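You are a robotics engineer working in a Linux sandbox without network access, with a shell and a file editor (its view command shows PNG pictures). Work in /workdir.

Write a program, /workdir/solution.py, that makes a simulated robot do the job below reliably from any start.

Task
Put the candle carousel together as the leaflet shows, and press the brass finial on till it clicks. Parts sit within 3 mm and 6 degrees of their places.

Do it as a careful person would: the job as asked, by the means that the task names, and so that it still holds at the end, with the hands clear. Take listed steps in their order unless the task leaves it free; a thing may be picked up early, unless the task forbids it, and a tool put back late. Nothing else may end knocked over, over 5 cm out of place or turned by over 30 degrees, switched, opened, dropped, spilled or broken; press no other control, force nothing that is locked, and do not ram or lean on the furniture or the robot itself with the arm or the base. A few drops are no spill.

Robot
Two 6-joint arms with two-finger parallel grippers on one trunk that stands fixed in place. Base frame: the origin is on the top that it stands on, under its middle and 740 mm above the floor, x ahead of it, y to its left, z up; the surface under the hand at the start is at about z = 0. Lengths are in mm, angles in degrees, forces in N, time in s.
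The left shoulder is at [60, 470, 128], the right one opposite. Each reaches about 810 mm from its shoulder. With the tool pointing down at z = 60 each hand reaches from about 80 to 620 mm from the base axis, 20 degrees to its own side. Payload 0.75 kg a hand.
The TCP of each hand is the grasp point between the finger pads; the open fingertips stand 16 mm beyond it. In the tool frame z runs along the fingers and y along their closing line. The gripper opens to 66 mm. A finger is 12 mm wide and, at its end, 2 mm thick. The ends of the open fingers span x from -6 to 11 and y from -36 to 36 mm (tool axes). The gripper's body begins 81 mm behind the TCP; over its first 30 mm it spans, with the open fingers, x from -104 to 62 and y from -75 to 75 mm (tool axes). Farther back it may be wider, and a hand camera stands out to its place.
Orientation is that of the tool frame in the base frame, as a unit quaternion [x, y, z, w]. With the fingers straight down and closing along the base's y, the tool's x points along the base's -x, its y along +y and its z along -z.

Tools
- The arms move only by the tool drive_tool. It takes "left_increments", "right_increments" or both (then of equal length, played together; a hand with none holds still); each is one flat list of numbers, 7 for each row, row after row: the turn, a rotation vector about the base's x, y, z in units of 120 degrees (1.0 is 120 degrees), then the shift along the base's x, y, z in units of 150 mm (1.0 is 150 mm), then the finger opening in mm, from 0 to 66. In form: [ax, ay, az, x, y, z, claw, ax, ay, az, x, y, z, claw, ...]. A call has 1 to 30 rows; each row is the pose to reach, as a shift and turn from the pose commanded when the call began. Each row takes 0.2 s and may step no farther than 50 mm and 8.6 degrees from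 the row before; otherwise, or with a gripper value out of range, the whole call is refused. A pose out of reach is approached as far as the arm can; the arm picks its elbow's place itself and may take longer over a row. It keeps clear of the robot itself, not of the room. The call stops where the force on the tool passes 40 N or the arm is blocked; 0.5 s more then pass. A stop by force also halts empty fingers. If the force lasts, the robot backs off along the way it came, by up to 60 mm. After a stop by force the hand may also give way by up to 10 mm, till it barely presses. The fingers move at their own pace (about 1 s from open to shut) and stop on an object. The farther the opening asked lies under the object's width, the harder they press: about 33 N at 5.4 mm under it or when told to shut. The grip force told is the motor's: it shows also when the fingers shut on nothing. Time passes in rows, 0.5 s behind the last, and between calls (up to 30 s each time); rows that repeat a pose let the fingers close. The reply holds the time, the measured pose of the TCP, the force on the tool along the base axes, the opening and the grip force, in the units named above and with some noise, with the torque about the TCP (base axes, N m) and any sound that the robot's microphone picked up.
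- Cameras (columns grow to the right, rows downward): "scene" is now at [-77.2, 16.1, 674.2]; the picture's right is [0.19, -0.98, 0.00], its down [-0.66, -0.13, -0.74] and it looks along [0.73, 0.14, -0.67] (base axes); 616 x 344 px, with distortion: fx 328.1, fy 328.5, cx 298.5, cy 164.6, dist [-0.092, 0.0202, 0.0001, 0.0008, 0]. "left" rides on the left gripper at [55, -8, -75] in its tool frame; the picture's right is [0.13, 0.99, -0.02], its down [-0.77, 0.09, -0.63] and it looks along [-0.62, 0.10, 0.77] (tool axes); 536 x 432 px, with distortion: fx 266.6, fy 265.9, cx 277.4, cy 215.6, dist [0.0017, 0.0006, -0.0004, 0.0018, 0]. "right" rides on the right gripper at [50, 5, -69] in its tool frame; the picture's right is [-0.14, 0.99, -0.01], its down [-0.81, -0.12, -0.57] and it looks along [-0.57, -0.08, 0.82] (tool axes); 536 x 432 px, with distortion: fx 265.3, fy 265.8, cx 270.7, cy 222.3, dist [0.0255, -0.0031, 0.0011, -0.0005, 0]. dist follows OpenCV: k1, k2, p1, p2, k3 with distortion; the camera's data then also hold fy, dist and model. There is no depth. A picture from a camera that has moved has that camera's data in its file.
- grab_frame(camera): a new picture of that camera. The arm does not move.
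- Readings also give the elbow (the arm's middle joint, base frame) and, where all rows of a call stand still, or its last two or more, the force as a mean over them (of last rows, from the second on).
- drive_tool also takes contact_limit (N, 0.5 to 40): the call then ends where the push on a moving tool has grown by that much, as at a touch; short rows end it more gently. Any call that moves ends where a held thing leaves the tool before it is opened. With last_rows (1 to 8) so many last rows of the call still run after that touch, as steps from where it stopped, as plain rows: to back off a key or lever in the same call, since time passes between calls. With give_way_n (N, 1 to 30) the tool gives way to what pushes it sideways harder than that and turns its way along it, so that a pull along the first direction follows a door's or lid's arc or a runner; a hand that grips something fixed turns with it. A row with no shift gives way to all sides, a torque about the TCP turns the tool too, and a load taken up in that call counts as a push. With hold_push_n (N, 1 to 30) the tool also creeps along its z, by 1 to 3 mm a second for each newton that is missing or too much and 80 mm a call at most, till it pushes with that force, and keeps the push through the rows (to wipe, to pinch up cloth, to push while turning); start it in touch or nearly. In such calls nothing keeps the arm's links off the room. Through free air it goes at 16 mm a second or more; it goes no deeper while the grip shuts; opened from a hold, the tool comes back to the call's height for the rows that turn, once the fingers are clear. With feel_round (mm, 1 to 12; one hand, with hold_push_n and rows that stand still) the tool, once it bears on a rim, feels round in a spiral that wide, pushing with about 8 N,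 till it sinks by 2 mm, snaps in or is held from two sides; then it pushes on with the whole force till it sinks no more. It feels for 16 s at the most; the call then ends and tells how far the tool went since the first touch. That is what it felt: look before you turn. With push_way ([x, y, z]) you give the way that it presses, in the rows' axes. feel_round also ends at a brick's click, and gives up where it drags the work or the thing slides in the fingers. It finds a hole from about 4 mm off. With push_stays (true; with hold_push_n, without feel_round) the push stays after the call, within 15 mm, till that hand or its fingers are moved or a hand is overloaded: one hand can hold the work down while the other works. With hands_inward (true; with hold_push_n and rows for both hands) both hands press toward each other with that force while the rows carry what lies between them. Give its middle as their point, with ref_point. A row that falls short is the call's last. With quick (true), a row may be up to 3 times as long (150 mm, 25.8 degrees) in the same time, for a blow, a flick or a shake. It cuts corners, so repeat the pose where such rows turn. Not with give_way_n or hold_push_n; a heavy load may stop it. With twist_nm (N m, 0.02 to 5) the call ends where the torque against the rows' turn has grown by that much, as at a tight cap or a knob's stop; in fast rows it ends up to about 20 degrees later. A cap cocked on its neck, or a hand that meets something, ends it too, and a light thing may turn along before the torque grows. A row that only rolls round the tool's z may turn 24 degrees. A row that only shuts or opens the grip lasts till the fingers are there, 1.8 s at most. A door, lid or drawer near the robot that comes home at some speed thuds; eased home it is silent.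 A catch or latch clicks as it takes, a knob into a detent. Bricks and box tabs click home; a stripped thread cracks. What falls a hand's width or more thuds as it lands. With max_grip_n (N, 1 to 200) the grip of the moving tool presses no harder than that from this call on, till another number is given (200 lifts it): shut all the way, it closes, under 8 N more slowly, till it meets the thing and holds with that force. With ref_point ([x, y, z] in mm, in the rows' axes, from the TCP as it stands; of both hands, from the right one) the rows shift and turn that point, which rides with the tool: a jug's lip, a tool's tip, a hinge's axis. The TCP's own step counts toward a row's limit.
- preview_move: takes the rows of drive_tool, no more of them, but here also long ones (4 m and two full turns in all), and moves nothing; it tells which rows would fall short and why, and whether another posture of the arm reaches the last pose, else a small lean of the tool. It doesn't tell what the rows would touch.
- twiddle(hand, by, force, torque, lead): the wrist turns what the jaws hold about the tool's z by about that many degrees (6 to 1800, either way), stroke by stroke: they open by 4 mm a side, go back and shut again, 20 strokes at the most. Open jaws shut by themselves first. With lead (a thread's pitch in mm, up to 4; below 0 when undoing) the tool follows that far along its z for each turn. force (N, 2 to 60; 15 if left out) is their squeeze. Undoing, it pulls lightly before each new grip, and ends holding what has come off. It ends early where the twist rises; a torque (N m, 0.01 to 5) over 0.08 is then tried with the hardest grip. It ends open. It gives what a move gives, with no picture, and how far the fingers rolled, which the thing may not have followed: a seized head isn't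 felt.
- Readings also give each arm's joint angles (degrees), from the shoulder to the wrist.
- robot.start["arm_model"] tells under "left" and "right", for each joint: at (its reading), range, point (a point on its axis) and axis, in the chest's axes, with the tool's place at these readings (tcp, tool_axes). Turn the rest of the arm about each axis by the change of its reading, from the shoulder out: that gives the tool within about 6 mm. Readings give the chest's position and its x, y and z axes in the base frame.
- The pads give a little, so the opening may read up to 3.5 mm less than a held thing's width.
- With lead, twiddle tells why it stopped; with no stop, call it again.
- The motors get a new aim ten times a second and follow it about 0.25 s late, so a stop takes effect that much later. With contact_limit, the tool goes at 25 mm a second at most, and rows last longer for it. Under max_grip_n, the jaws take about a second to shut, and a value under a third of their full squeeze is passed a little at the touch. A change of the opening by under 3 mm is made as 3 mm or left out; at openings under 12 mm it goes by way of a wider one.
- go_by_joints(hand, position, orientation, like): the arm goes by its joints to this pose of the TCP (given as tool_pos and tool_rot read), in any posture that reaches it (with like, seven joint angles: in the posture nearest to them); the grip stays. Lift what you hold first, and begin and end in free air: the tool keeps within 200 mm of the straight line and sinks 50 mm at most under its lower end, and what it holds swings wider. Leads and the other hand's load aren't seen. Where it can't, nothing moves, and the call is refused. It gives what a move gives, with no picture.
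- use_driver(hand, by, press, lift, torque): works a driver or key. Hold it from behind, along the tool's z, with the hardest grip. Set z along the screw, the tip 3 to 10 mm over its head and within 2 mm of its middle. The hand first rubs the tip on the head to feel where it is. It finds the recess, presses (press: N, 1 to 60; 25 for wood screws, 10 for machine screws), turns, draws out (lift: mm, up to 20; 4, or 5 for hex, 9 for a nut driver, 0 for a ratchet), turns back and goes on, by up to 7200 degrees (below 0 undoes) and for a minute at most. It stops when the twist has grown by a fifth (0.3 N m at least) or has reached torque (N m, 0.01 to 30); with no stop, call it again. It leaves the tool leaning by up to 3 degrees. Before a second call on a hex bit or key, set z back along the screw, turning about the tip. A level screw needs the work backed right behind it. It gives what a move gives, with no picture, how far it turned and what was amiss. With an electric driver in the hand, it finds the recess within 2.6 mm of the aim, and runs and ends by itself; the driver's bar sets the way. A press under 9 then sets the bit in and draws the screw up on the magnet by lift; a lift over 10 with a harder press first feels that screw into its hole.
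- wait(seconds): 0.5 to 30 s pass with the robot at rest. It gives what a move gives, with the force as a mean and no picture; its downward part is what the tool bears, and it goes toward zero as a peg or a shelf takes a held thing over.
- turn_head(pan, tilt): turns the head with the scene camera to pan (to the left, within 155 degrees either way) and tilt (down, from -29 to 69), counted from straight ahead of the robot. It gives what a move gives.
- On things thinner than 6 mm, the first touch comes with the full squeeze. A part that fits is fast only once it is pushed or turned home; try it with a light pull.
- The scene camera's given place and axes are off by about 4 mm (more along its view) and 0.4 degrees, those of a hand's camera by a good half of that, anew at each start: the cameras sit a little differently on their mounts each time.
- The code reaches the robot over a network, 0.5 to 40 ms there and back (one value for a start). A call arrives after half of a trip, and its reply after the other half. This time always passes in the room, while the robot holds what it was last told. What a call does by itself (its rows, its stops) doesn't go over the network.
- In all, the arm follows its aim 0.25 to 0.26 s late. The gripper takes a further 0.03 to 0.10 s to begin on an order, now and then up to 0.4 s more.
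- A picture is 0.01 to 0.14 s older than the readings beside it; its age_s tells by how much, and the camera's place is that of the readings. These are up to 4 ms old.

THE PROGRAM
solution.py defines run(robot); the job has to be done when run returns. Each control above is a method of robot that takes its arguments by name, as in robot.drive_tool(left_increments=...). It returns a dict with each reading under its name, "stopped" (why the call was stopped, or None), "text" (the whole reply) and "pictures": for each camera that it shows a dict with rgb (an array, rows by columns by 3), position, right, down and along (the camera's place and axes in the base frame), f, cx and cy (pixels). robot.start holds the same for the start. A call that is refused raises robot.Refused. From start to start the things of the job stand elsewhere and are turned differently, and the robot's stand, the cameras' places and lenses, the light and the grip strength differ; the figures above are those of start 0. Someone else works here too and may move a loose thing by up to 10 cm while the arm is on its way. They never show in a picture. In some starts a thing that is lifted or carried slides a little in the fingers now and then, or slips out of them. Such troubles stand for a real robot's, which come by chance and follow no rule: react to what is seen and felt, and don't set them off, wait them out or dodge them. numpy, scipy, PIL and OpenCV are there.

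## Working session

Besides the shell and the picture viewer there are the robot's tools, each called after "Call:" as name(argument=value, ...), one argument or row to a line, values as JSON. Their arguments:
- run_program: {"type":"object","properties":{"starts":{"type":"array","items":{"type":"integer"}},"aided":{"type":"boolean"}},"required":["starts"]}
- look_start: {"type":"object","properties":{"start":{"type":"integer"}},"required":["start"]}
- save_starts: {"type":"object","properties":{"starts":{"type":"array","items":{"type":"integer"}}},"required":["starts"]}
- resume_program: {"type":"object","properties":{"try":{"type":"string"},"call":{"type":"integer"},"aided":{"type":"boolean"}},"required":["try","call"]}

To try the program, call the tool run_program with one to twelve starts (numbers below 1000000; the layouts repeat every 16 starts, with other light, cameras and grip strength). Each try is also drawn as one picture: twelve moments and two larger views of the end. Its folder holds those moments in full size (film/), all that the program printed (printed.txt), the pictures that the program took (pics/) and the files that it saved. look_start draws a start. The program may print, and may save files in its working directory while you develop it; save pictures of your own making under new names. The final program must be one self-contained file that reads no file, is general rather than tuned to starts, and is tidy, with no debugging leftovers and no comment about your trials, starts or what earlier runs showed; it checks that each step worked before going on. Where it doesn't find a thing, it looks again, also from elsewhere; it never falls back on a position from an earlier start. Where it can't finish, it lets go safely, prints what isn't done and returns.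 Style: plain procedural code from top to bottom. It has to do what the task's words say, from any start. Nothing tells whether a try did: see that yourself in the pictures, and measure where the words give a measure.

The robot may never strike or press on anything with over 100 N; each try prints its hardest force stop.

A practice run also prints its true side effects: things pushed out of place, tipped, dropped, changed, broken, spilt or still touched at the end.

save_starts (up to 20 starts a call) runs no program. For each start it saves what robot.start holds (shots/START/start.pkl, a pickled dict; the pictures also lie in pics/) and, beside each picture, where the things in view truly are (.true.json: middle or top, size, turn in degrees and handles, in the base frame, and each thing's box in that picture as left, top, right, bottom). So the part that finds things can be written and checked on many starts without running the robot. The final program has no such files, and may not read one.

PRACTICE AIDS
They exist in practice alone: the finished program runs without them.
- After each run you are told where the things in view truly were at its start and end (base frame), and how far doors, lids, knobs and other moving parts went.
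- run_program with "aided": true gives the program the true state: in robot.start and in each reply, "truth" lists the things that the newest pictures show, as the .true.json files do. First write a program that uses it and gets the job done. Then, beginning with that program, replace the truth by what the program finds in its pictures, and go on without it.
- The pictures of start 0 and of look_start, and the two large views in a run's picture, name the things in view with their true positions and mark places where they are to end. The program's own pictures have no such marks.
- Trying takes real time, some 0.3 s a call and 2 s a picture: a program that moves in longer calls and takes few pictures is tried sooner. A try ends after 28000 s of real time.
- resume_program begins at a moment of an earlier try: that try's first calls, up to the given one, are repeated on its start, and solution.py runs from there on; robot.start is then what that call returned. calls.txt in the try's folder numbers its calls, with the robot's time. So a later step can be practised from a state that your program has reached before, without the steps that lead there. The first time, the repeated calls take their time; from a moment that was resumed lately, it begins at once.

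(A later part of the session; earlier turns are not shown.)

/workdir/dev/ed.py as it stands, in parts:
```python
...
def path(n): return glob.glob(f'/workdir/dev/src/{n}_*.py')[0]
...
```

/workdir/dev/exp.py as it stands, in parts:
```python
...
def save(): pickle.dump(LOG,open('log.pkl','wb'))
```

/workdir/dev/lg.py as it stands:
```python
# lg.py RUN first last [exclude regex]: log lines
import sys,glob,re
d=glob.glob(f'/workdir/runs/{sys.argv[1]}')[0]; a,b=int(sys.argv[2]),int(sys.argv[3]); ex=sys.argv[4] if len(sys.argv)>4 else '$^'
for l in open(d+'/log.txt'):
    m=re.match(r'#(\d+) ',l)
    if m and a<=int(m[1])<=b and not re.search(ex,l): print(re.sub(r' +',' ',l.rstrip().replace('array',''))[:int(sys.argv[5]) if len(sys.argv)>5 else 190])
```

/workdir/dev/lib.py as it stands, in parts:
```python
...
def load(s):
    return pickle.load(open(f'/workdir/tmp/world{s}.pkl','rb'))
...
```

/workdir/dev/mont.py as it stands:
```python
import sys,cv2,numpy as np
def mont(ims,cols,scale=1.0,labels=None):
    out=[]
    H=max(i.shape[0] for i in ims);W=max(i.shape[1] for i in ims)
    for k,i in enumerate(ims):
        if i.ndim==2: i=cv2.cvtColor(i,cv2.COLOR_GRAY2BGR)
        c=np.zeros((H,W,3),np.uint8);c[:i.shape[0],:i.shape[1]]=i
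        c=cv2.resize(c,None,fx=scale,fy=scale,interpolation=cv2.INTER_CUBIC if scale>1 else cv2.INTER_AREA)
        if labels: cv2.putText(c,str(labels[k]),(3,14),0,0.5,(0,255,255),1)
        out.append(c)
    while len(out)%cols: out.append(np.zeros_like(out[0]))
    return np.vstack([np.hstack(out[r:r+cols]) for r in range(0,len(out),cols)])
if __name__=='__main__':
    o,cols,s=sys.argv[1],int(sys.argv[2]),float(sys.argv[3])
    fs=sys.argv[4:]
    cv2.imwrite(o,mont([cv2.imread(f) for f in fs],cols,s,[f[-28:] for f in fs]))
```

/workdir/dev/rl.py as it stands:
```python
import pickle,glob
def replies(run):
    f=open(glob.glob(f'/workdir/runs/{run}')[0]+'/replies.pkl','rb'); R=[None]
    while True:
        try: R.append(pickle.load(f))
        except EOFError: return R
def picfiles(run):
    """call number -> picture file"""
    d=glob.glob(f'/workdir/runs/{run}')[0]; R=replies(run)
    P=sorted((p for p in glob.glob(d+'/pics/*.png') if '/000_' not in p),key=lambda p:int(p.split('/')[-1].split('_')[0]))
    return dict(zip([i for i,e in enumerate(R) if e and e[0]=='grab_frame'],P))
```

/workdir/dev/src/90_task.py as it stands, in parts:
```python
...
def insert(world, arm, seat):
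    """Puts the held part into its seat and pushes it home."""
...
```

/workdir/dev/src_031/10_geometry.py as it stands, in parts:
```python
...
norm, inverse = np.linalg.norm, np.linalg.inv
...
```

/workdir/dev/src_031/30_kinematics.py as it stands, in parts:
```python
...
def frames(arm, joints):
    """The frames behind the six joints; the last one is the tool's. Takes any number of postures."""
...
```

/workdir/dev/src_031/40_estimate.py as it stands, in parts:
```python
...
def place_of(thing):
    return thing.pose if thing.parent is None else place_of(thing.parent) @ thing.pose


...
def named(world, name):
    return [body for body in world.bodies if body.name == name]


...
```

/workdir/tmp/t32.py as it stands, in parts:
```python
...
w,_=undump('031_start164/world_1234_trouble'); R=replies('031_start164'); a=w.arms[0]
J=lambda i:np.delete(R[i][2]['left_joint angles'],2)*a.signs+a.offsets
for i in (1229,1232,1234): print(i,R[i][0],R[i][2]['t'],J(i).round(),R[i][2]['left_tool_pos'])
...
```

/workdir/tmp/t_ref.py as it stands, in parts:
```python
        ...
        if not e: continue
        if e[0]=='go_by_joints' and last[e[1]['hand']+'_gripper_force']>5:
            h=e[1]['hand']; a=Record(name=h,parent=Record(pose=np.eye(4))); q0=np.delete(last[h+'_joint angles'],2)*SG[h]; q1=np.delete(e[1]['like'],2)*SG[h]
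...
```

```bash
cd /workdir && python3 dev/lg.py 031_start164 1195 1240 'motion|glide|line_up' 170; echo; grep -H "PLACE .* table" runs/02[346]_start*/log.txt runs/03[01]_start*/log.txt | sed 's/runs\///; s/\/log.txt//' | tr -s ' ' | cut -c1-120
```

```text
#1196 swing left [-41. 25. 30. -14. 74. 90.] err [ 0.02 0.12 -0.88 0.14 0.67 -0.1 ]
#1197 swing left [-38. 45. 48. -14. 88. 98.] err [-0.16 -0.2 0.22 0.21 -0.42 -0.07]
#1198 swing left [-38. 54. 32. -14. 88. 118.] err [-0.07 -0.14 0.18 -0.03 0.34 -0.04]
#1199 twin vane 14.09 16.00
#1199 track vane True 0.87 124 [-1.79 -0.26 -1.31 1.84 1.11 -0.17]
#1201 twin vane 16.00 15.63
#1201 track vane True 0.75 131 [ 0.36 0.32 -0.14 -0.71 -0.28 0.15]
#1206 gap 10.80 11.33
#1208 === step 49 t 1747.60 real 2609 cpu 508 size 99.39 seated 18 unknown []
#1209 twin vane 15.63 10.88
#1209 track vane True 0.68 97 [ 0.24 0.05 0.22 0.19 -0.19 -0.03]
#1209 PLACE vane table [322. 392. 17.] 7.25 [-38. 17. 118. 24. 75. -99.] 18.56 32.00
#1210 swing left [-38. 5. 114. 8. 88. 40.] err [-0.1 0.11 -0.16 0.43 -0.48 -0.03]
#1211 swing left [-38. 13. 117. 23. 80. -97.] err [ 0.11 -0.17 0.83 0.17 -0.63 0.18]
#1216 twin vane 10.88 14.77
#1216 track vane True 0.86 101 [ 1.63 0.26 -4.65 -3.79 -2.52 -0.19]
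#1216 PLACED vane False
#1216 === step 50 t 1762.40 real 2627 cpu 511 size 99.39 seated 18 unknown []
#1216 PICK vane left [320. 393. 13.] 8.05 [ -50. 25. 122. 45. 82. -117.] tilt 42.00 [13.29 -1.77 9.41] 37.33 4.57 32.00
#1218 swing left [-50. 5. 116. 45. 100. -99.] err [-0. -0.04 0.07 -0.11 -0.27 -0.11]
#1223 twin vane 14.77 17.81
#1223 track vane True 0.94 49 [-0.39 -0.31 -0.18 0.55 0.01 0.35]
#1225 twin vane 17.81 13.13
#1225 track vane True 0.81 86 [-1.91 0.85 -0.84 0.48 -0.06 -0.46]
#1227 gap 10.80 11.33
#1229 === step 51 t 1781.60 real 2644 cpu 513 size 99.39 seated 18 unknown []
#1230 twin vane 13.13 13.66
#1230 track vane True 0.67 82 [ 0.16 -0.12 0.05 -0.14 -0. 0.12]
#1230 PLACE vane hub [405. -74. 166.] 2.32 [-56. 31. 62. -4. 46. 5.] 12.06 32.00
#1232 swing right [ 33. 0. 94. 24. 62. -10.] err [ 0.16 0.14 -0.31 -0.4 0.21 0.21]
#1233 still base 0.77 110
#1233 spin base 0.00 0.15 0.15
#1233 track spindle True 0.69 33 [-0.78 -0.09 0.13 -0.26 0.28 0.18]
#1233 spin spindle -2.00 0.14 0.13
#1233 track tree True 0.69 69 [ 0.05 0.28 -0.02 -0.05 0.04 0.66]
#1233 track toadstool False 0.00 0 [ 0. 0. 0. -0. 0. -0.]
#1233 track hub True 0.79 51 [ 0.19 -0.33 0.46 -0.92 -2.29 0. ]
#1233 spin hub 0.00 0.33 0.33
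#1233 track vane True 0.74 155 [ 0.35 0.15 0.4 0.99 -0.39 0.25]
#1233 track vane True 0.80 167 [0.25 0.41 0.3 1.35 0.73 0.62]
#1233 track vane True 0.92 71 [ 0.11 -0.17 0.03 1.44 -0.42 -1.2 ]
#1233 track vane True 0.70 95 [ 0.17 -0.54 0.26 1.2 -0.32 -0.9 ]
#1233 track vane True 0.80 80 [ 0.14 -0.55 0.21 -2.83 1.12 -2.56]
#1234 text ['the left wrist leant on something, up to 5 N']
#1234 TROUBLE an arm touched something
#1234 === step 52 t 1789.80 real 2654 cpu 515 size 99.38 seated 18 unknown []
#1235 swing left [ 0. -29. 108. 0. 81. 0.] err [ 0.07 0.18 -0.14 -0.05 -0.07 -0.11]
#1236 swing right [ 0. -29. 108. 0. 81. 0.] err [ 0.06 0.36 -0.53 0.29 0.31 0.02]
#1237 swing right [ 0. -29. 108. 0. 81. 0.] err [ 0.1 0.09 -0.3 -0.34 0.38 0.29]
#1239 swing right [ 24. 16. 82. 14. 71. -85.] err [-0.03 -0.05 0.04 -0.16 -0.01 0.35]
#1240 track base True 0.76 217 [-0.8 0.39 0. -0. 0. -0.27]
#1240 track pillar tray False 0.26 148 [0. 0. 0. 0. 0. 0.]
#1240 track vane tray True 0.53 122 [ 0. 0.01 -0. 0. -0. -0. ]

023_start120:#651 PLACE hub table [305. 384. 21.] 121.15 [ 6. 30. 114. -34. 92. 146.] 18.22 32.00
023_start120:#1089 PLACE vane table [250. 399. 6.] 7.53 [ -6. 8. 131. -18. 70. 91.] 19.22 32.00
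023_start120:#1120 PLACE vane table [266. 407. 6.] 7.79 [ -0. 10. 129. -22. 70. 98.] 19.23 32.00
023_start120:#1142 PLACE vane table [279. 378. 6.] 7.98 [-16. 13. 122. -11. 72. 81.] 19.24 32.00
023_start120:#1159 PLACE vane table [288. 452. 6.] 8.56 [ -0. 12. 123. -9. 72. 80.] 19.24 32.00
023_start120:#1177 PLACE vane table [327. 389. 14.] 5.60 [-18. 22. 108. -7. 80. 69.] 19.24 32.00
023_start120:#1318 PLACE vane table [282. 332. 3.] 24.42 [-16. 33. 101. -16. 100. 35.] 21.44 32.00
023_start120:#1348 PLACE vane table [361. 423. 14.] 5.02 [-33. 2. 138. 38. 49. 106.] 19.16 32.00
023_start120:#1415 PLACE vane table [266. 266. 17.] 7.25 [-46. 39. 90. 10. 105. -65.] 19.17 32.00
023_start120:#1481 PLACE finial table [376. 413. 2.] 6.61 [-17. 10. 123. 24. 49. -94.] 19.85 32.00
023_start122:#733 PLACE hub table [306. 376. 26.] 60.60 [-53. 14. 132. 45. 71. 49.] 18.44 32.00
023_start122:#812 PLACE vane table [327. 417. 25.] 6.61 [ 21. 22. 128. -45. 84. -101.] 20.62 32.00
023_start122:#1097 PLACE vane table [326. 443. 11.] 6.35 [ -3. 20. 111. -7. 81. -119.] 19.90 32.00
023_start122:#1224 PLACE finial table [364. 408. 6.] 10.62 [ 25. 9. 145. -74. 54. 146.] 19.88 32.00
023_start123:#1030 PLACE vane table [401. 187. 83.] 93.77 [-14. 35. 125. 72. -85. -53.] 21.74 32.00
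023_start123:#1075 PLACE vane table [360. 483. 17.] 4.89 [ 39. 15. 144. -73. 63. -99.] 18.48 32.00
023_start124:#1000 PLACE vane table [308. 319. 25.] 7.52 [ 10. 17. 139. -66. 72. 101.] 18.69 32.00
023_start125:#759 PLACE hub table [280. 388. 24.] 58.44 [ -42. 32. 113. 26. 99. -153.] 20.76 32.00
023_start125:#1158 PLACE vane table [253. 450. 9.] 7.66 [ -10. 12. 124. -2. 77. -127.] 19.65 32.00
023_start125:#1192 PLACE vane table [320. 388. 10.] 6.03 [ -33. 21. 112. 18. 82. -108.] 19.34 32.00
023_start126:#776 PLACE hub table [388. 482. 25.] 64.40 [ -32. 27. 126. -116. -79. 1.] 17.02 32.00
023_start126:#878 PLACE vane table [453. 501. 24.] 6.40 [ 34. 23. 127. -76. 66. -94.] 18.66 32.00
024_start128:#843 PLACE vane table [369. 462. 58.] 21.40 [ 35. 27. 121. -57. 88. 24.] 18.48 32.00
024_start129:#1016 PLACE vane table [351. 473. 9.] 3.20 [ -5. 23. 107. 5. 85. 133.] 19.21 32.00
024_start131:#690 PLACE vane table [258. 335. 8.] 4.11 [ -31. 17. 117. -4. 79. -127.] 19.33 32.00
024_start131:#1043 PLACE vane table [309. 452. 16.] 3.52 [-15. 10. 123. 10. 71. 103.] 19.00 32.00
024_start132:#756 PLACE vane table [438. 410. 17.] 4.05 [ 18. 28. 113. -59. 75. -142.] 18.59 32.00
024_start132:#1088 PLACE vane table [290. 423. 19.] 4.25 [ -30. 18. 119. 16. 81. -115.] 18.62 32.00
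024_start134:#910 PLACE vane table [414. 441. 19.] 6.55 [-24. 36. 93. 37. 92. 143.] 18.59 32.00
026_start144:#913 PLACE vane table [630. 456. 12.] 6.89 [ 8. 47. 59. -25. 74. -142.] 19.13 32.00
026_start145:#953 PLACE vane table [523. 532. 8.] 5.90 [ 0. 49. 58. 14. 102. 146.] 19.62 32.00
026_start147:#976 PLACE vane table [335. 311. 8.] 5.43 [-34. 25. 103. 3. 82. 95.] 19.35 32.00
026_start152:#795 PLACE vane table [372. 353. 74.] 34.24 [ 13. 26. 118. -62. 90. -71.] 19.81 32.00
026_start152:#926 PLACE vane table [618. 365. 13.] 5.14 [-17. 29. 105. -77. -19. 98.] 19.38 32.00
026_start152:#1100 PLACE finial table [570. 358. 3.] 6.69 [ -18. 48. 58. 22. 86. -114.] 20.03 32.00
026_start154:#779 PLACE vane table [498. 417. 22.] 8.42 [ 13. 43. 80. -44. 96. -138.] 20.45 32.00
026_start154:#1075 PLACE vane table [348. 240. 11.] 6.20 [-48. 28. 95. 15. 83. 131.] 18.68 32.00
026_start156:#1052 PLACE vane table [566. 524. 14.] 6.54 [ -2. 52. 50. 20. 99. 156.] 18.27 32.00
026_start156:#1199 PLACE vane table [402. 473. 29.] 10.03 [ 34. 22. 127. -65. 74. 96.] 19.21 32.00
030_start148:#777 PLACE vane table [334. 279. 21.] 8.17 [ -13. 34. 100. -35. 96. -129.] 18.81 32.00
030_start148:#1056 PLACE vane table [416. 381. 14.] 6.73 [-38. 18. 118. 45. 62. -82.] 18.55 32.00
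030_start149:#1705 PLACE finial table [ 339. -545. 5.] 48.46 [-14. 32. 97. -2. 93. 2.] 20.02 32.00
030_start150:#735 PLACE vane table [531. 419. 20.] 7.93 [ 16. 41. 87. -56. 82. -119.] 18.64 32.00
030_start157:#386 PLACE pillar table [ 339. -452. 2.] 7.74 [ 19. -8. 144. 1. 42. 65.] 19.39 32.00
030_start160:#814 PLACE vane table [408. 443. 60.] 32.34 [-38. 22. 153. -66. -80. 53.] 18.34 32.00
030_start172:#999 PLACE vane table [536. 131. 10.] 6.69 [ -41. 33. 94. 58. 22. -122.] 15.79 15.79
030_start172:#1109 PLACE vane table [510. 476. 69.] 35.03 [-24. 27. 132. -67. -75. 56.] 19.95 32.00
030_start172:#1142 PLACE vane table [395. 539. 13.] 4.36 [ 17. 31. 92. -11. 86. -134.] 18.69 32.00
030_start172:#1179 PLACE vane table [319. 358. 74.] 100.68 [ 23. 15. 153. -81. 78. -59.] 23.40 32.00
031_start163:#672 PLACE vane table [ 594. -142. 25.] 8.13 [ 21. 45. 73. 62. 45. -119.] 18.80 32.00
031_start163:#1083 PLACE vane table [293. 319. 9.] 5.40 [-18. 15. 120. -25. 68. 74.] 18.96 32.00
031_start164:#860 PLACE vane table [451. 382. 25.] 8.48 [ 8. 41. 85. -41. 97. -134.] 18.83 32.00
031_start164:#1209 PLACE vane table [322. 392. 17.] 7.25 [-38. 17. 118. 24. 75. -99.] 18.56 32.00
031_start168:#759 PLACE vane table [421. 391. 72.] 30.11 [-43. 16. 136. 93. 67. -8.] 20.45 32.00
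031_start168:#1096 PLACE finial table [552. 405. 3.] 9.18 [ -6. 48. 58. -10. 94. 141.] 19.51 32.00
031_start170:#742 PLACE vane table [353. 267. 23.] 8.74 [-13. 9. 149. 70. -48. 61.] 20.62 32.00
031_start170:#1041 PLACE vane table [349. 276. 12.] 6.17 [-29. 28. 95. -12. 84. 82.] 19.85 32.00
031_start176:#791 PLACE vane table [617. 91. 12.] 5.99 [-31. 47. 67. -26. 30. 14.] 19.11 32.00
031_start176:#1134 PLACE vane table [516. 78. 13.] 8.59 [-25. 60. 44. -48. 80. 145.] 19.18 32.00
031_start188:#956 PLACE vane table [495. 509. 13.] 6.76 [ -4. 40. 75. 18. 92. 145.] 18.21 32.00
031_start188:#1036 PLACE vane table [535. 543. 19.] 10.98 [ 23. 23. 129. 53. -43. -84.] 19.43 32.00
```

```bash
cd /workdir && cat dev/src/30_kinematics.py && sed -n 1228,1238p runs/031_start164/calls.txt | cut -c1-250 && cat tmp/t33.py && cat dev/head.py
```

```text
# ---------------------------------------------------------------- the arms' kinematics

SHOULDERS = {"left": np.array([60.0, 470, 128]), "right": np.array([60.0, -470, 128])}
UPPER_ARM, FOREARM, HAND = np.array([59.55, 0, 300]), 300.0, 199.8
JOINTS = ((0 * Z, Z), (0 * Z, Y), (UPPER_ARM, Y), (FOREARM * Z, Z), (0 * Z, Y), (HAND * Z, Z))
LOWEST, HIGHEST = np.array([-110, -70, 27, -163, -93, -163]), np.array([110, 64, 160, 163, 115, 163])


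def frames(arm, joints):
    """The frames behind the six joints; the last one is the tool's. Takes any number of postures."""
    joints = np.asarray(joints, float)
    T, chain = shift(SHOULDERS[arm.name]), []
    for j, (reach, axis) in enumerate(JOINTS):
        T = T @ shift(reach) @ turn(axis, joints[..., j])
        chain.append(T)
    return np.stack(chain, -3)


def solve(arm, tool, bend=1):
    """Joint angles for tool poses, with the wrist bent to the given side; NaN where out of reach."""
    R = tool[..., :3, :3]
    x, y, z = np.moveaxis(tool[..., :3, 3] - R[..., 2] * HAND - SHOULDERS[arm.name], -1, 0)
    upper, crank = norm(UPPER_ARM), np.arctan2(UPPER_ARM[0], UPPER_ARM[2])
    cosine = (x * x + y * y + z * z - upper ** 2 - FOREARM ** 2) / (2 * upper * FOREARM)
    elbow = np.arccos(np.where(abs(cosine) <= 1, cosine, np.nan))
    lean = np.arctan2(np.hypot(x, y), z) - np.arctan2(FOREARM * np.sin(elbow), upper + FOREARM * cosine)
    joints = np.stack([np.arctan2(y, x), lean - crank, elbow + crank, 0 * x, 0 * x, 0 * x], -1) / DEG
    M = frames(arm, joints)[..., 2, :3, :3].swapaxes(-1, -2) @ R
    joints[..., 3] = np.arctan2(bend * M[..., 1, 2], bend * M[..., 0, 2]) / DEG
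    joints[..., 4] = bend * np.arccos(np.clip(M[..., 2, 2], -1, 1)) / DEG
    joints[..., 5] = np.arctan2(bend * M[..., 2, 1], -bend * M[..., 2, 0]) / DEG
    return joints


def tool_at(arm, joints):
    """Where the tool truly is in the room at these postures."""
    return arm.parent.pose @ frames(arm, joints)[..., -1, :, :] @ arm.hand.pose


def joints_for(arm, tools, bend):
    """The postures that truly bring the tool to these poses in the room."""
    return solve(arm, inverse(arm.parent.pose) @ tools @ inverse(arm.hand.pose), bend)


def levers(arm, joints, point):
    """How a point on the hand shifts and turns with each joint, per radian."""
    chain = frames(arm, joints)
    axes = np.einsum("...jab,jb->...ja", chain[..., :3, :3], [axis for _, axis in JOINTS])
    return np.concatenate([np.cross(axes, point[..., None, :] - chain[..., :3, 3]), axes], -1).swapaxes(-1, -2)


def leeway(joints):
    """How far postures are from the joints' ends and from a straight wrist, in degrees."""
    room = np.minimum(np.minimum(joints - LOWEST, HIGHEST - joints).min(-1), abs(joints[..., 4]) - 12)
    return np.nan_to_num(room, nan=-99)


def pointing(course, tilt, roll=0):
    """Tool orientation: tilted from straight down toward the course, then rolled about the fingers."""
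    return turn(Z, course) @ turn(Y, 180 - tilt) @ turn(Z, roll)


# ---------------------------------------------------------------- the arms' bulk, as balls (x, y, z, radius)

def balls(radius, xs, ys, zs):
    """Balls whose middles fill the given spans."""
    ticks = [np.linspace(a, b, int(np.ceil((b - a) / radius)) + 1) for a, b in (xs, ys, zs)]
    return np.array([(*middle, radius) for middle in product(*ticks)])


def finger_balls():
    """One finger, with its pad's tip at y = 0."""
    layers = []
    for z in (14.3, 12, 9, 5.5, 1, -4, -10, -17, -25, -35, -46, -62):
        low, high, inner, outer = (np.interp(-z, (-15.6, 15, 30, 46, 60), side) for side in (
            (-2, -13.5, -19.5, -26, -21), (9.5, 17, 22, 32, 24), (0, 3.1, 4.6, 6, 6), (2, 17, 24, 28, 28)))
        r = (outer - inner) / 2
        layers.append(balls(r * 1.1, (low + r, high - r), (inner + r * 1.1,) * 2, (z, z)))
    return np.vstack(layers)


FINGER, FINGERTIP = finger_balls(), np.array([(-1.3, 0, 15.6), (8.6, 0, 15.6)])
GRIPPER = np.vstack([balls(13, (-9, 12), (-66, 66), (-89, -89)), balls(12.5, (30, 51), (0, 0), (-84, -84)),
                     balls(20, (-45, -2), (0, 0), (-117, -117)), balls(25, (-94, -72), (-4, 4), (-122, -116)),
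                     balls(36, (0, 0), (0, 0), (-170, -150))])
LINKS = ((1, np.array([(*(UPPER_ARM * share + Y * y), 27) for share in np.linspace(0.3, 1, 8) for y in (-31, 0, 31)])),
         (2, np.vstack([[(0, side * np.interp(z, (45, 200), (33, 5)), z, 28) for z in range(30, 200, 30) for side in (-1, 1)],
                        balls(32, (18, 18), (0, 0), (30, 180)), balls(38, (0, 0), (0, 0), (200, 300))])),
         (3, np.array([(0, y, z, 26) for y in (-29, 29) for z in (-35, 0)])))


def visible_hand(gap):
    """The gripper with its fingers and its cameras, in the tool's frame."""
    finger = FINGER + [0, gap / 2, 0, 0]
    return np.vstack([finger, finger * [1, -1, 1, 1], GRIPPER])


def hand_balls(gap):
    """The same with the cleft between the fingers' roots filled, as things jam there."""
    return np.vstack([visible_hand(gap), balls(12, (-11, 16), (-gap / 2, gap / 2), (-64, -50))])


def carried(T, bulk):
    middles = apply(T, bulk[..., :3])
    return np.concatenate([middles, np.broadcast_to(bulk[..., 3:], (*middles.shape[:-1], 1))], -1)


def arm_balls(arm, joints, hand):
    """The whole arm in the room, for any number of postures, with the given balls at its tool."""
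    chain = arm.parent.pose @ frames(arm, joints)
    return np.concatenate([carried(chain[..., j, :, :], bulk) for j, bulk in ((5, hand), *LINKS)], -2)


1228 1781.6 s drive_tool
1229 1781.6 s grab_frame
1230 1784.1 s drive_tool
1231 1786.2 s go_by_joints
1232 1786.2 s grab_frame
1233 1789.8 s go_by_joints
1234 1791.8 s go_by_joints
1235 1793.2 s go_by_joints
1236 1794.0 s go_by_joints
1237 1794.1 s grab_frame
1238 1796.8 s go_by_joints
import sys; sys.path.insert(0,'/workdir/dev')
from lib import *
from rl import replies
rows=[]
for d in sorted(glob.glob('runs/02[3469]_*')+glob.glob('runs/03*_*')):
    try: w,_=pickle.load(open(sorted(glob.glob(d+'/world_*end.pkl'))[0],'rb')); R=replies(d[5:])
    except Exception as e: continue
    lf=named(w,'leaflet')[0]; T=place_of(lf)@turn(Y,-30)
    edge=apply(T,np.array([(0,y,300) for y in np.linspace(-211,211,60)]+[(0,s*211,z) for s in(-1,1) for z in range(100,300,7)]))
    for a in w.arms:
        prev=None
        for i,e in enumerate(R):
            if not e or not isinstance(e[2],dict) or 'left_tool_pos' not in e[2]: continue
            q=np.delete(e[2][a.name+'_joint angles'],2)*a.signs+a.offsets
            hit=re.search(f'the {a.name} (\\w+) leant',e[2]['text'])
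            if prev is not None and (abs(q-prev).max()>3 or hit):
                P=np.linspace(prev,q,int(abs(q-prev).max()/4)+2); C=a.parent.pose@frames(a,P)
                L=apply(inverse(C[:,3]),edge)   # frame of the forearm roll, origin at the wrist
                D=np.hypot(np.hypot(L[...,0],L[...,1]),L[...,2]-np.clip(L[...,2],-300,0)); k=np.unravel_index(D.argmin(),D.shape)
                L4=apply(inverse(C[:,4]),edge); D4=np.hypot(np.hypot(L4[...,0],L4[...,1]),L4[...,2]-np.clip(L4[...,2],0,70)); k4=np.unravel_index(D4.argmin(),D.shape)
                if min(D.min(),D4.min())<80 or hit: rows.append((min(D.min(),D4.min()),d[5:],a.name,i,e[0][:2],hit and hit[1],L[k].round(),L4[k4].round(),P[k[0]].round()))
            prev=q
seen=set()
for r in sorted(rows,key=lambda r:r[0]):
    key=(r[1],r[3]//40,r[5])
    if key not in seen and (r[5] or r[6][2]>-45): seen.add(key); print(fmt(r))


# ---- dev aids
import pickle,time,sys
np.set_printoptions(precision=2,suppress=True,linewidth=250)
DEV=Record(log=None,calls=0,pics=0,t=0,snaps=0,motion=[],replies=None,t0=time.time(),steps=0)
def note(*a):
    if DEV.log is None: DEV.log=open('log.txt','w')
    if a[0]=='motion': DEV.motion.append(a[1:]); return
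    print(f'#{DEV.calls}',*[f'{x:.2f}' if isinstance(x,(float,np.floating)) else x for x in a],file=DEV.log,flush=True)
def watched(robot):
    DEV.replies=open('replies.pkl','wb')
    def wrap_(name):
        def call(**kw):
            DEV.calls+=1
            try: r=getattr(robot,name)(**kw)
            except robot.Refused as e: pickle.dump((name,kw,str(e)),DEV.replies); raise
            DEV.t=r.get('t',DEV.t)
            ex=[l for l in r.get('text','').split('\n') if l and not l.startswith(('left_','right_','chest','head','t:')) and 'allow a turn' not in l]
            if ex and name!='grab_frame': note('  text',ex)
            slim=dict(r); slim['pictures']={k:{a:b for a,b in p.items() if a!='rgb'} for k,p in r.get('pictures',{}).items()}; name=='grab_frame' or slim.pop('truth',None)
            pickle.dump((name,kw,slim),DEV.replies); DEV.replies.flush(); return r
        return call
    return Record(start=robot.start,Refused=robot.Refused,**{n:wrap_(n) for n in('drive_tool','go_by_joints','grab_frame','wait','turn_head')})
def snapshot(world,tag,views,part=None):
    ims=[]
    for view in views:
        im=np.ascontiguousarray(view.picture['rgb'][...,::-1]); H,W=im.shape[:2]; mid=np.array([W/2,H/2]); k=.75; size=(400,320)
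        if part is not None:
            Q=apply(inverse(place_of(view)),(middle_of(part)+place_of(part)[:3,3])/2); mid=project(view,Q); k=min(4,320/(2*(part.shape.radius*.8+20)*view.picture['f']/max(Q[2],30))); size=(320,320)
        if view.arm is not None: k=-k
        A=np.array([[k,0,size[0]/2-k*mid[0]],[0,k,size[1]/2-k*mid[1]]]); im=cv2.warpAffine(im,A,size,flags=cv2.INTER_CUBIC)
        for t in [b for b in world.bodies if b.known and b.name!='leaflet' and (part is None or norm(middle_of(b)-middle_of(part))<b.shape.radius+part.shape.radius+10)]:
            for p in project(view,apply(inverse(place_of(view))@place_of(t),t.shape.point[showing(world,view,t,200)])):
                cv2.circle(im,tuple(((A@np.r_[p,1])*16).round().astype(int).tolist()),8,(0,255,0) if t is part or part is None and t.name not in FURNITURE else (255,120,0),-1,cv2.LINE_AA,4)
        cv2.putText(im,f'{DEV.calls} {tag}',(3,14),0,.5,(0,255,255),1); ims.append(im)
    if len(ims)>4: ims+=[ims[0]*0]*(-len(ims)%4); im=np.vstack([np.hstack(ims[i:i+4]) for i in range(0,len(ims),4)])
    else: im=np.hstack(ims)
    with open('snaps.pkl','ab') as f: pickle.dump((DEV.calls,tag,part and part.name,cv2.imencode('.jpg',im,[1,88])[1].tobytes()),f)
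def dump(world,tag,views=()):
    r,world.robot=world.robot,None; keep=[(v.light,v.grain,v.colours) for v in world.views]; asp={n:f.aspects for n,f in world.shapes.items()}
    for v in world.views: v.light=v.grain=v.colours=None
    pickle.dump((world,list(views)),open(f'world_{DEV.calls:04d}_{tag}.pkl','wb')); world.robot=r
    for v,k in zip(world.views,keep): v.light,v.grain,v.colours=k
def checkpoint(world):
    DEV.steps+=1
    note('=== step',DEV.steps,'t',DEV.t,'real',round(time.time()-DEV.t0),'cpu',round(time.process_time()),'size',world.size*100,'seated',sum(bool(p.seat) for p in world.parts),'unknown',[b.name for b in world.bodies if not b.known])
    pickle.dump(DEV.motion,open('motion.pkl','wb'))
    if DEV.steps>LIMIT: raise Trouble('limit')
LIMIT=999
```

```bash
cd /workdir && cat > tmp/t34.py <<'E'
import sys; sys.path.insert(0,'/workdir/dev')
from lib import *
from rl import replies
R=replies('031_start164')
for i in range(1226,1237):
    e=R[i]; print(i,e[0],{k:np.round(v,2).tolist() if k!='hand' and k!='camera' else v for k,v in e[1].items() if 'incr' not in k}, e[2].get('left_joint angles'), e[2].get('t'))
w,_=pickle.load(open(sorted(glob.glob('runs/031_start164/world_*end.pkl'))[0],'rb'))
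print(w.arms[0].signs,w.arms[0].offsets, place_of(named(w,'leaflet')[0]))
E
python3 tmp/t34.py
```

```text
1226 drive_tool {} [49.7, 24.4, 0.0, 121.8, -44.8, 84.1, 113.4] 1774.3
1227 drive_tool {} [49.5, 24.4, 0.0, 121.8, -44.9, 83.9, 113.4] 1775.7
1228 drive_tool {} [49.5, 20.8, 0.0, 121.7, -44.8, 86.4, 110.8] 1777.8
1229 drive_tool {} [49.3, 6.9, 0.0, 116.5, -45.1, 100.0, 97.1] 1781.6
1230 grab_frame {'camera': 'left'} None None
1231 drive_tool {} [49.3, 6.9, 0.0, 116.5, -45.1, 100.0, 97.1] 1784.1
1232 go_by_joints {'hand': 'right', 'position': [399.85, -171.18, 257.42], 'orientation': [-0.3, 0.91, 0.22, 0.2], 'like': [33.51, -1.49, 0.0, 93.1, 20.93, 59.54, -8.7]} [49.3, 6.9, 0.0, 116.5, -45.1, 100.0, 97.1] 1786.2
1233 grab_frame {'camera': 'right'} None None
1234 go_by_joints {'hand': 'left', 'position': [386.89, -26.62, 229.69], 'orientation': [0.49, 0.8, -0.17, 0.3], 'like': [55.37, 21.75, 0.0, 68.62, 4.97, 49.81, -8.75]} [55.6, 22.0, 0.0, 69.6, 4.5, 49.6, -8.6] 1789.8
1235 go_by_joints {'hand': 'left', 'position': [317.99, 471.04, 291.33], 'orientation': [0.03, 0.99, 0.0, 0.16], 'like': [-0.3, -30.1, 0.0, 107.92, 0.08, 83.6, -3.26]} [-0.2, -28.8, 0.0, 107.8, 0.1, 83.3, -3.4] 1791.8
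1236 go_by_joints {'hand': 'right', 'position': [334.91, -478.34, 298.55], 'orientation': [0.01, 0.98, -0.03, 0.2], 'like': [0.91, -29.85, 0.0, 107.6, -3.72, 78.85, 1.79]} [-0.3, -28.9, 0.0, 107.9, 0.2, 83.4, -3.4] 1793.2
[-1  1  1 -1  1 -1] [-0.13  0.07  0.15  0.15 -2.51 -3.42] [[  0.98   0.2   -0.   292.28]
 [ -0.2    0.98   0.   -82.17]
 [  0.    -0.     1.    -0.52]
 [  0.     0.     0.     1.  ]]
```

```bash
cd /workdir && cat dev/src/10_geometry.py | head -40 && cat > tmp/e_leaf.py <<'E'

def run(robot):
    arm = Record(name="left", signs=np.array([-1, 1, 1, -1, 1, -1]))
    a = np.array([49.3, 5.6, 116.0, -45.1, 100.0, 97.1]) * arm.signs
    b = np.array([55.37, 21.75, 68.62, 4.97, 49.81, -8.75]) * arm.signs
    def go(aim, tag):
        tool = frames(arm, aim)[-1]
        r = robot.go_by_joints(hand="left", position=tool[:3, 3].tolist(), orientation=Rotation.from_matrix(tool[:3, :3]).as_quat().tolist(), like=np.insert(aim * arm.signs, 2, 0).tolist())
        ex=[l for l in r.get('text','').split('\n') if l and not l.startswith(('left_','right_','chest','head','t:')) and 'allow a turn' not in l]
        print(tag, r['t'], r['left_joint angles'], r['left_contact_force'], ex)
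    robot.turn_head(pan=30, tilt=55)
    robot.grab_frame(camera="scene")
    for k in range(1, 9):
        go(a + (b - a) * k / 8, k)
        if k<7: robot.grab_frame(camera="scene")
    for k in range(7, -1, -1):
        go(a + (b - a) * k / 8, k)
    go(b, 'whole')
    robot.grab_frame(camera="scene")
E
cat dev/src/10_geometry.py dev/src/30_kinematics.py tmp/e_leaf.py > solution.py; python3 -c "import solution"
```

```text
"""Puts the candle carousel together in the leaflet's order and presses the finial home."""
import re
from contextlib import suppress
from itertools import islice, product
from types import SimpleNamespace as Record

import cv2
import numpy as np
from scipy.spatial import ConvexHull, cKDTree
from scipy.spatial.transform import Rotation

# ---------------------------------------------------------------- poses

X, Y, Z = np.eye(3)
DEG = np.pi / 180
norm, inverse = np.linalg.norm, np.linalg.inv


def unit(v):
    v = np.asarray(v, float)
    return v / (norm(v, axis=-1, keepdims=True) + 1e-12)


def wrap(degrees, period=360):
    return (degrees + period / 2) % period - period / 2


def heading(v):
    return np.arctan2(v[..., 1], v[..., 0]) / DEG


def angle(a, b):
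    return np.arccos(np.clip((unit(a) * unit(b)).sum(-1), -1, 1)) / DEG


def shift(v):
    T = np.zeros((*np.shape(v)[:-1], 4, 4)) + np.eye(4)
    T[..., :3, 3] = v
    return T
```

Call:
resume_program(
  try="031_start164",
  call=1232,
  aided=true,
)

```text
start 164: the program ran to its end; ended at 1804 s after 26 calls; force stops 0; side effects: carousel vane0 is still touched; picture: runs/032_start164/film.png
truly, at the start (base frame, mm): carousel base middle [469.0, -103.0, 21.0], turned 76.0 degrees; turned pillar middle [361.0, -460.0, 72.0], turned 87.0 degrees; little candle middle [425.0, -463.0, 42.0], turned 87.0 degrees; turned pillar middle [364.0, -400.0, 72.0], turned 87.0 degrees; little candle middle [428.0, -404.0, 42.0], turned 87.0 degrees; turned pillar middle [367.0, -340.0, 72.0], turned 87.0 degrees; little candle middle [432.0, -344.0, 42.0], turned 87.0 degrees; turned pillar middle [370.0, -281.0, 72.0], turned 87.0 degrees; little candle middle [435.0, -284.0, 42.0], turned 87.0 degrees; spindle turntable middle [551.0, -448.0, 82.0], turned 87.0 degrees; top cross middle [558.0, -319.0, 21.0], turned 87.0 degrees; little fir tree middle [437.0, 377.0, 34.0], turned -142.0 degrees; toadstool middle [375.0, 377.0, 25.0], turned -137.0 degrees; vane hub middle [528.0, 365.0, 7.0], turned -75.0 degrees; carousel vane middle [508.0, 59.0, 27.0], turned 19.0 degrees; carousel vane middle [455.0, 134.0, 27.0], turned -178.0 degrees
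truly, at the end (base frame, mm): carousel base middle [416.0, -91.0, 21.0], turned 19.0 degrees; turned pillar middle [357.0, -61.0, 75.0], turned -54.0 degrees; little candle middle [497.0, -63.0, 60.0], turned 15.0 degrees; turned pillar middle [446.0, -31.0, 75.0], turned -178.0 degrees; little candle middle [389.0, -10.0, 60.0], turned 44.0 degrees; turned pillar middle [476.0, -119.0, 75.0], turned -56.0 degrees; little candle middle [445.0, -171.0, 60.0], turned 25.0 degrees; turned pillar middle [388.0, -150.0, 75.0], turned -43.0 degrees; little candle middle [336.0, -118.0, 60.0], turned 89.0 degrees; spindle turntable middle [417.0, -91.0, 100.0], turned -21.0 degrees; top cross middle [417.0, -91.0, 131.0], turned -161.0 degrees; little fir tree middle [445.0, -101.0, 61.0], turned -41.0 degrees; toadstool middle [388.0, -80.0, 53.0], turned 51.0 degrees; vane hub middle [417.0, -90.0, 157.0], turned -135.0 degrees; carousel vane middle [361.0, 0.0, 211.0], turned 121.0 degrees; carousel vane middle [480.0, -108.0, 163.0], turned -15.0 degrees
1 1787.3 [49.8, 7.7, 0.0, 110.8, -38.8, 94.1, 84.1] [-3.0, 3.5, 0.5] []
2 1788.3 [50.6, 9.8, 0.0, 104.9, -32.5, 87.8, 70.7] [-2.2, 4.5, -0.4] []
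3 1789.2 [51.5, 11.8, 0.0, 99.1, -26.4, 81.6, 57.5] [-2.7, 4.5, 0.0] []
4 1790.2 [52.2, 13.8, 0.0, 93.2, -20.2, 75.3, 44.4] [-3.5, 4.6, -1.0] []
5 1791.1 [52.9, 15.8, 0.0, 87.4, -14.0, 68.9, 31.3] [-3.4, 5.0, 0.2] []
6 1792.1 [53.8, 17.9, 0.0, 81.5, -7.9, 62.8, 18.2] [-3.9, 5.2, -1.9] []
7 1793.0 [54.4, 20.0, 0.0, 75.3, -1.5, 56.8, 4.9] [-4.0, 5.3, -1.3] []
8 1793.9 [55.3, 21.9, 0.0, 69.7, 4.5, 50.3, -8.4] [-3.7, 6.1, -1.4] []
7 1794.8 [54.7, 22.0, 0.0, 74.4, -0.8, 55.9, 3.9] [4.1, -5.1, -0.2] []
6 1795.7 [54.0, 20.3, 0.0, 80.3, -7.4, 62.1, 17.4] [4.0, -6.5, -0.4] []
5 1796.6 [53.2, 18.0, 0.0, 86.4, -13.6, 68.1, 30.6] [4.8, -5.9, -0.2] []
4 1797.5 [52.5, 16.1, 0.0, 92.1, -19.7, 74.5, 43.9] [4.3, -6.0, -1.0] []
3 1798.4 [51.7, 13.9, 0.0, 98.0, -25.8, 80.8, 56.8] [4.0, -5.3, -0.3] []
2 1799.3 [51.0, 11.6, 0.0, 104.1, -32.2, 86.8, 70.4] [4.4, -5.0, -1.6] []
1 1800.2 [50.2, 9.7, 0.0, 109.8, -38.4, 93.4, 83.6] [4.0, -4.2, -1.8] []
0 1801.2 [49.4, 7.4, 0.0, 115.8, -44.5, 99.4, 96.7] [3.6, -4.2, -1.7] []
whole 1804.1 [55.6, 22.1, 0.0, 69.3, 4.6, 49.8, -8.5] [-4.7, 7.4, -3.9] []
```

```bash
cd /workdir && ls runs/032_start164/pics runs/032_start164/film | head -50 && cat runs/032_start164/calls.txt | tail -5 && python3 - <<'E'
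import cv2,glob,numpy as np
fs=sorted(glob.glob('runs/032_start164/pics/*scene.png'))[-8:]
ims=[cv2.imread(f) for f in fs]
cv2.imwrite('tmp/a.png',np.vstack([np.hstack(ims[i:i+2]) for i in range(0,6,2)]))
E
```

```text
runs/032_start164/film:
00_0s.png
01_48s.png
02_139s.png
03_250s.png
04_387s.png
05_603s.png
06_983s.png
07_1211s.png
08_1492s.png
09_1786s.png
10_1790s.png
11_1804s.png

runs/032_start164/pics:
1293_right.json
1293_right.png
1295_scene.json
1295_scene.png
1297_scene.json
1297_scene.png
1299_scene.json
1299_scene.png
1301_scene.json
1301_scene.png
1303_scene.json
1303_scene.png
1305_scene.json
1305_scene.png
1307_scene.json
1307_scene.png
1319_scene.json
1319_scene.png
1254 1799.3 s go_by_joints
1255 1800.2 s go_by_joints
1256 1801.2 s go_by_joints
1257 1804.1 s go_by_joints
1258 1804.2 s grab_frame
```

View /workdir/tmp/a.png

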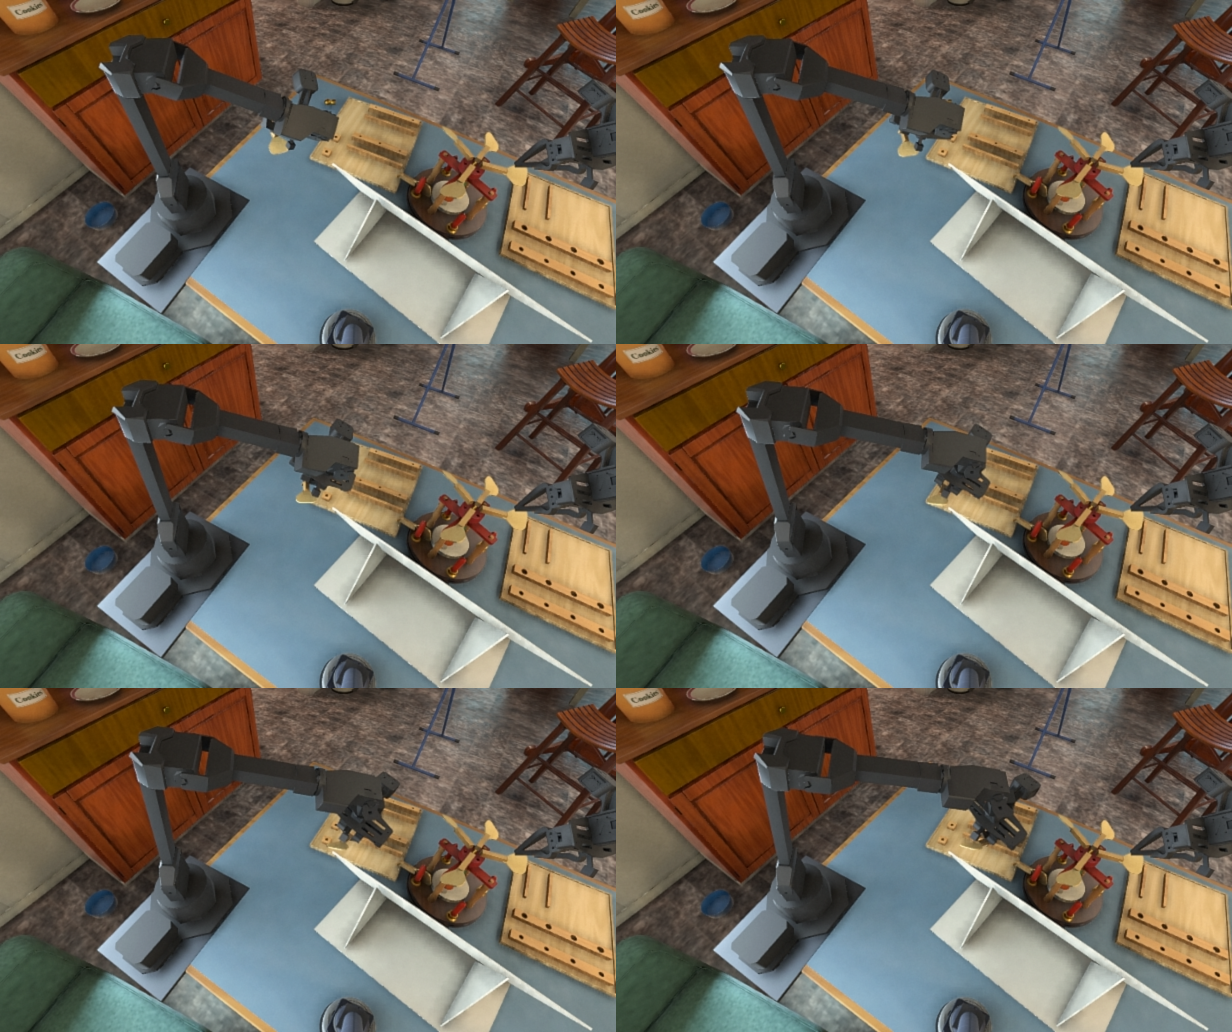

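```bash
cd /workdir && cat dev/plot.py | head -30 && cat > tmp/t35.py <<'E'
import sys; sys.path.insert(0,'/workdir/dev')
from lib import *
from rl import replies
rows=[]
for d in sorted(glob.glob('runs/03[01]_*')):
    R=replies(d[5:])
    for i in range(2,len(R)):
        e,p=R[i],R[i-1]
        if e and p and e[0]=='go_by_joints' and isinstance(e[2],dict) and isinstance(p[2],dict) and 't' in p[2] and 'left_tool_pos' in p[2]:
            h=e[1]['hand']; dq=np.delete(np.array(e[2][h+'_joint angles'])-p[2][h+'_joint angles'],2)
            same=p[0]=='go_by_joints' and p[1]['hand']==h
            rows.append((e[2]['t']-p[2]['t'],same,e[2][h+'_gripper_force']>5,norm(np.array(e[2][h+'_tool_pos'])-p[2][h+'_tool_pos']),*abs(dq)))
A=np.array(rows,float); np.save('tmp/sw.npy',A); print(len(A))
im=np.full((700,1200,3),255,np.uint8)
for t,same,load,dist,*dq in A:
    if same: cv2.circle(im,(int(20+max(dq)*5),int(680-t*120)),2,(0,0,255) if load else (255,0,0),-1)
for t in range(6): cv2.putText(im,str(t),(0,680-t*120),0,.5,(0,0,0))
for q in range(0,240,20): cv2.putText(im,str(q),(20+q*5,695),0,.5,(0,0,0))
cv2.imwrite('tmp/a.png',im)
E
python3 tmp/t35.py
```

```text
import cv2,numpy as np
def plot(series,w=400,h=220,title='',yr=None):
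    im=np.full((h,w,3),255,np.uint8); cols=[(0,0,0),(0,0,255),(255,0,0),(0,150,0),(200,0,200),(0,150,200)]
    xs=np.concatenate([s[0] for s in series]); ys=np.concatenate([s[1] for s in series]); x0,x1=xs.min(),xs.max()+1e-9; y0,y1=yr or (ys.min(),ys.max()+1e-9)
    f=lambda x,y:(int(35+(x-x0)/(x1-x0)*(w-45)),int(h-15-(y-y0)/(y1-y0)*(h-30)))
    for y in np.linspace(y0,y1,5): cv2.line(im,f(x0,y),f(x1,y),(220,220,220)); cv2.putText(im,'%.1f'%y,(0,f(x0,y)[1]),0,.35,(0,0,0))
    for x in np.linspace(x0,x1,5)[:-1]: cv2.putText(im,'%.1f'%x,(f(x,y0)[0],h-2),0,.35,(0,0,0))
    for k,s in enumerate(series):
        P=[f(x,y) for x,y in zip(s[0],s[1])]
        for p in P: cv2.circle(im,p,2,cols[k%6],-1)
        if len(s)<3: cv2.polylines(im,[np.array(P)],False,cols[k%6])
    cv2.putText(im,title,(60,11),0,.4,(0,0,0)); return im
1901
```

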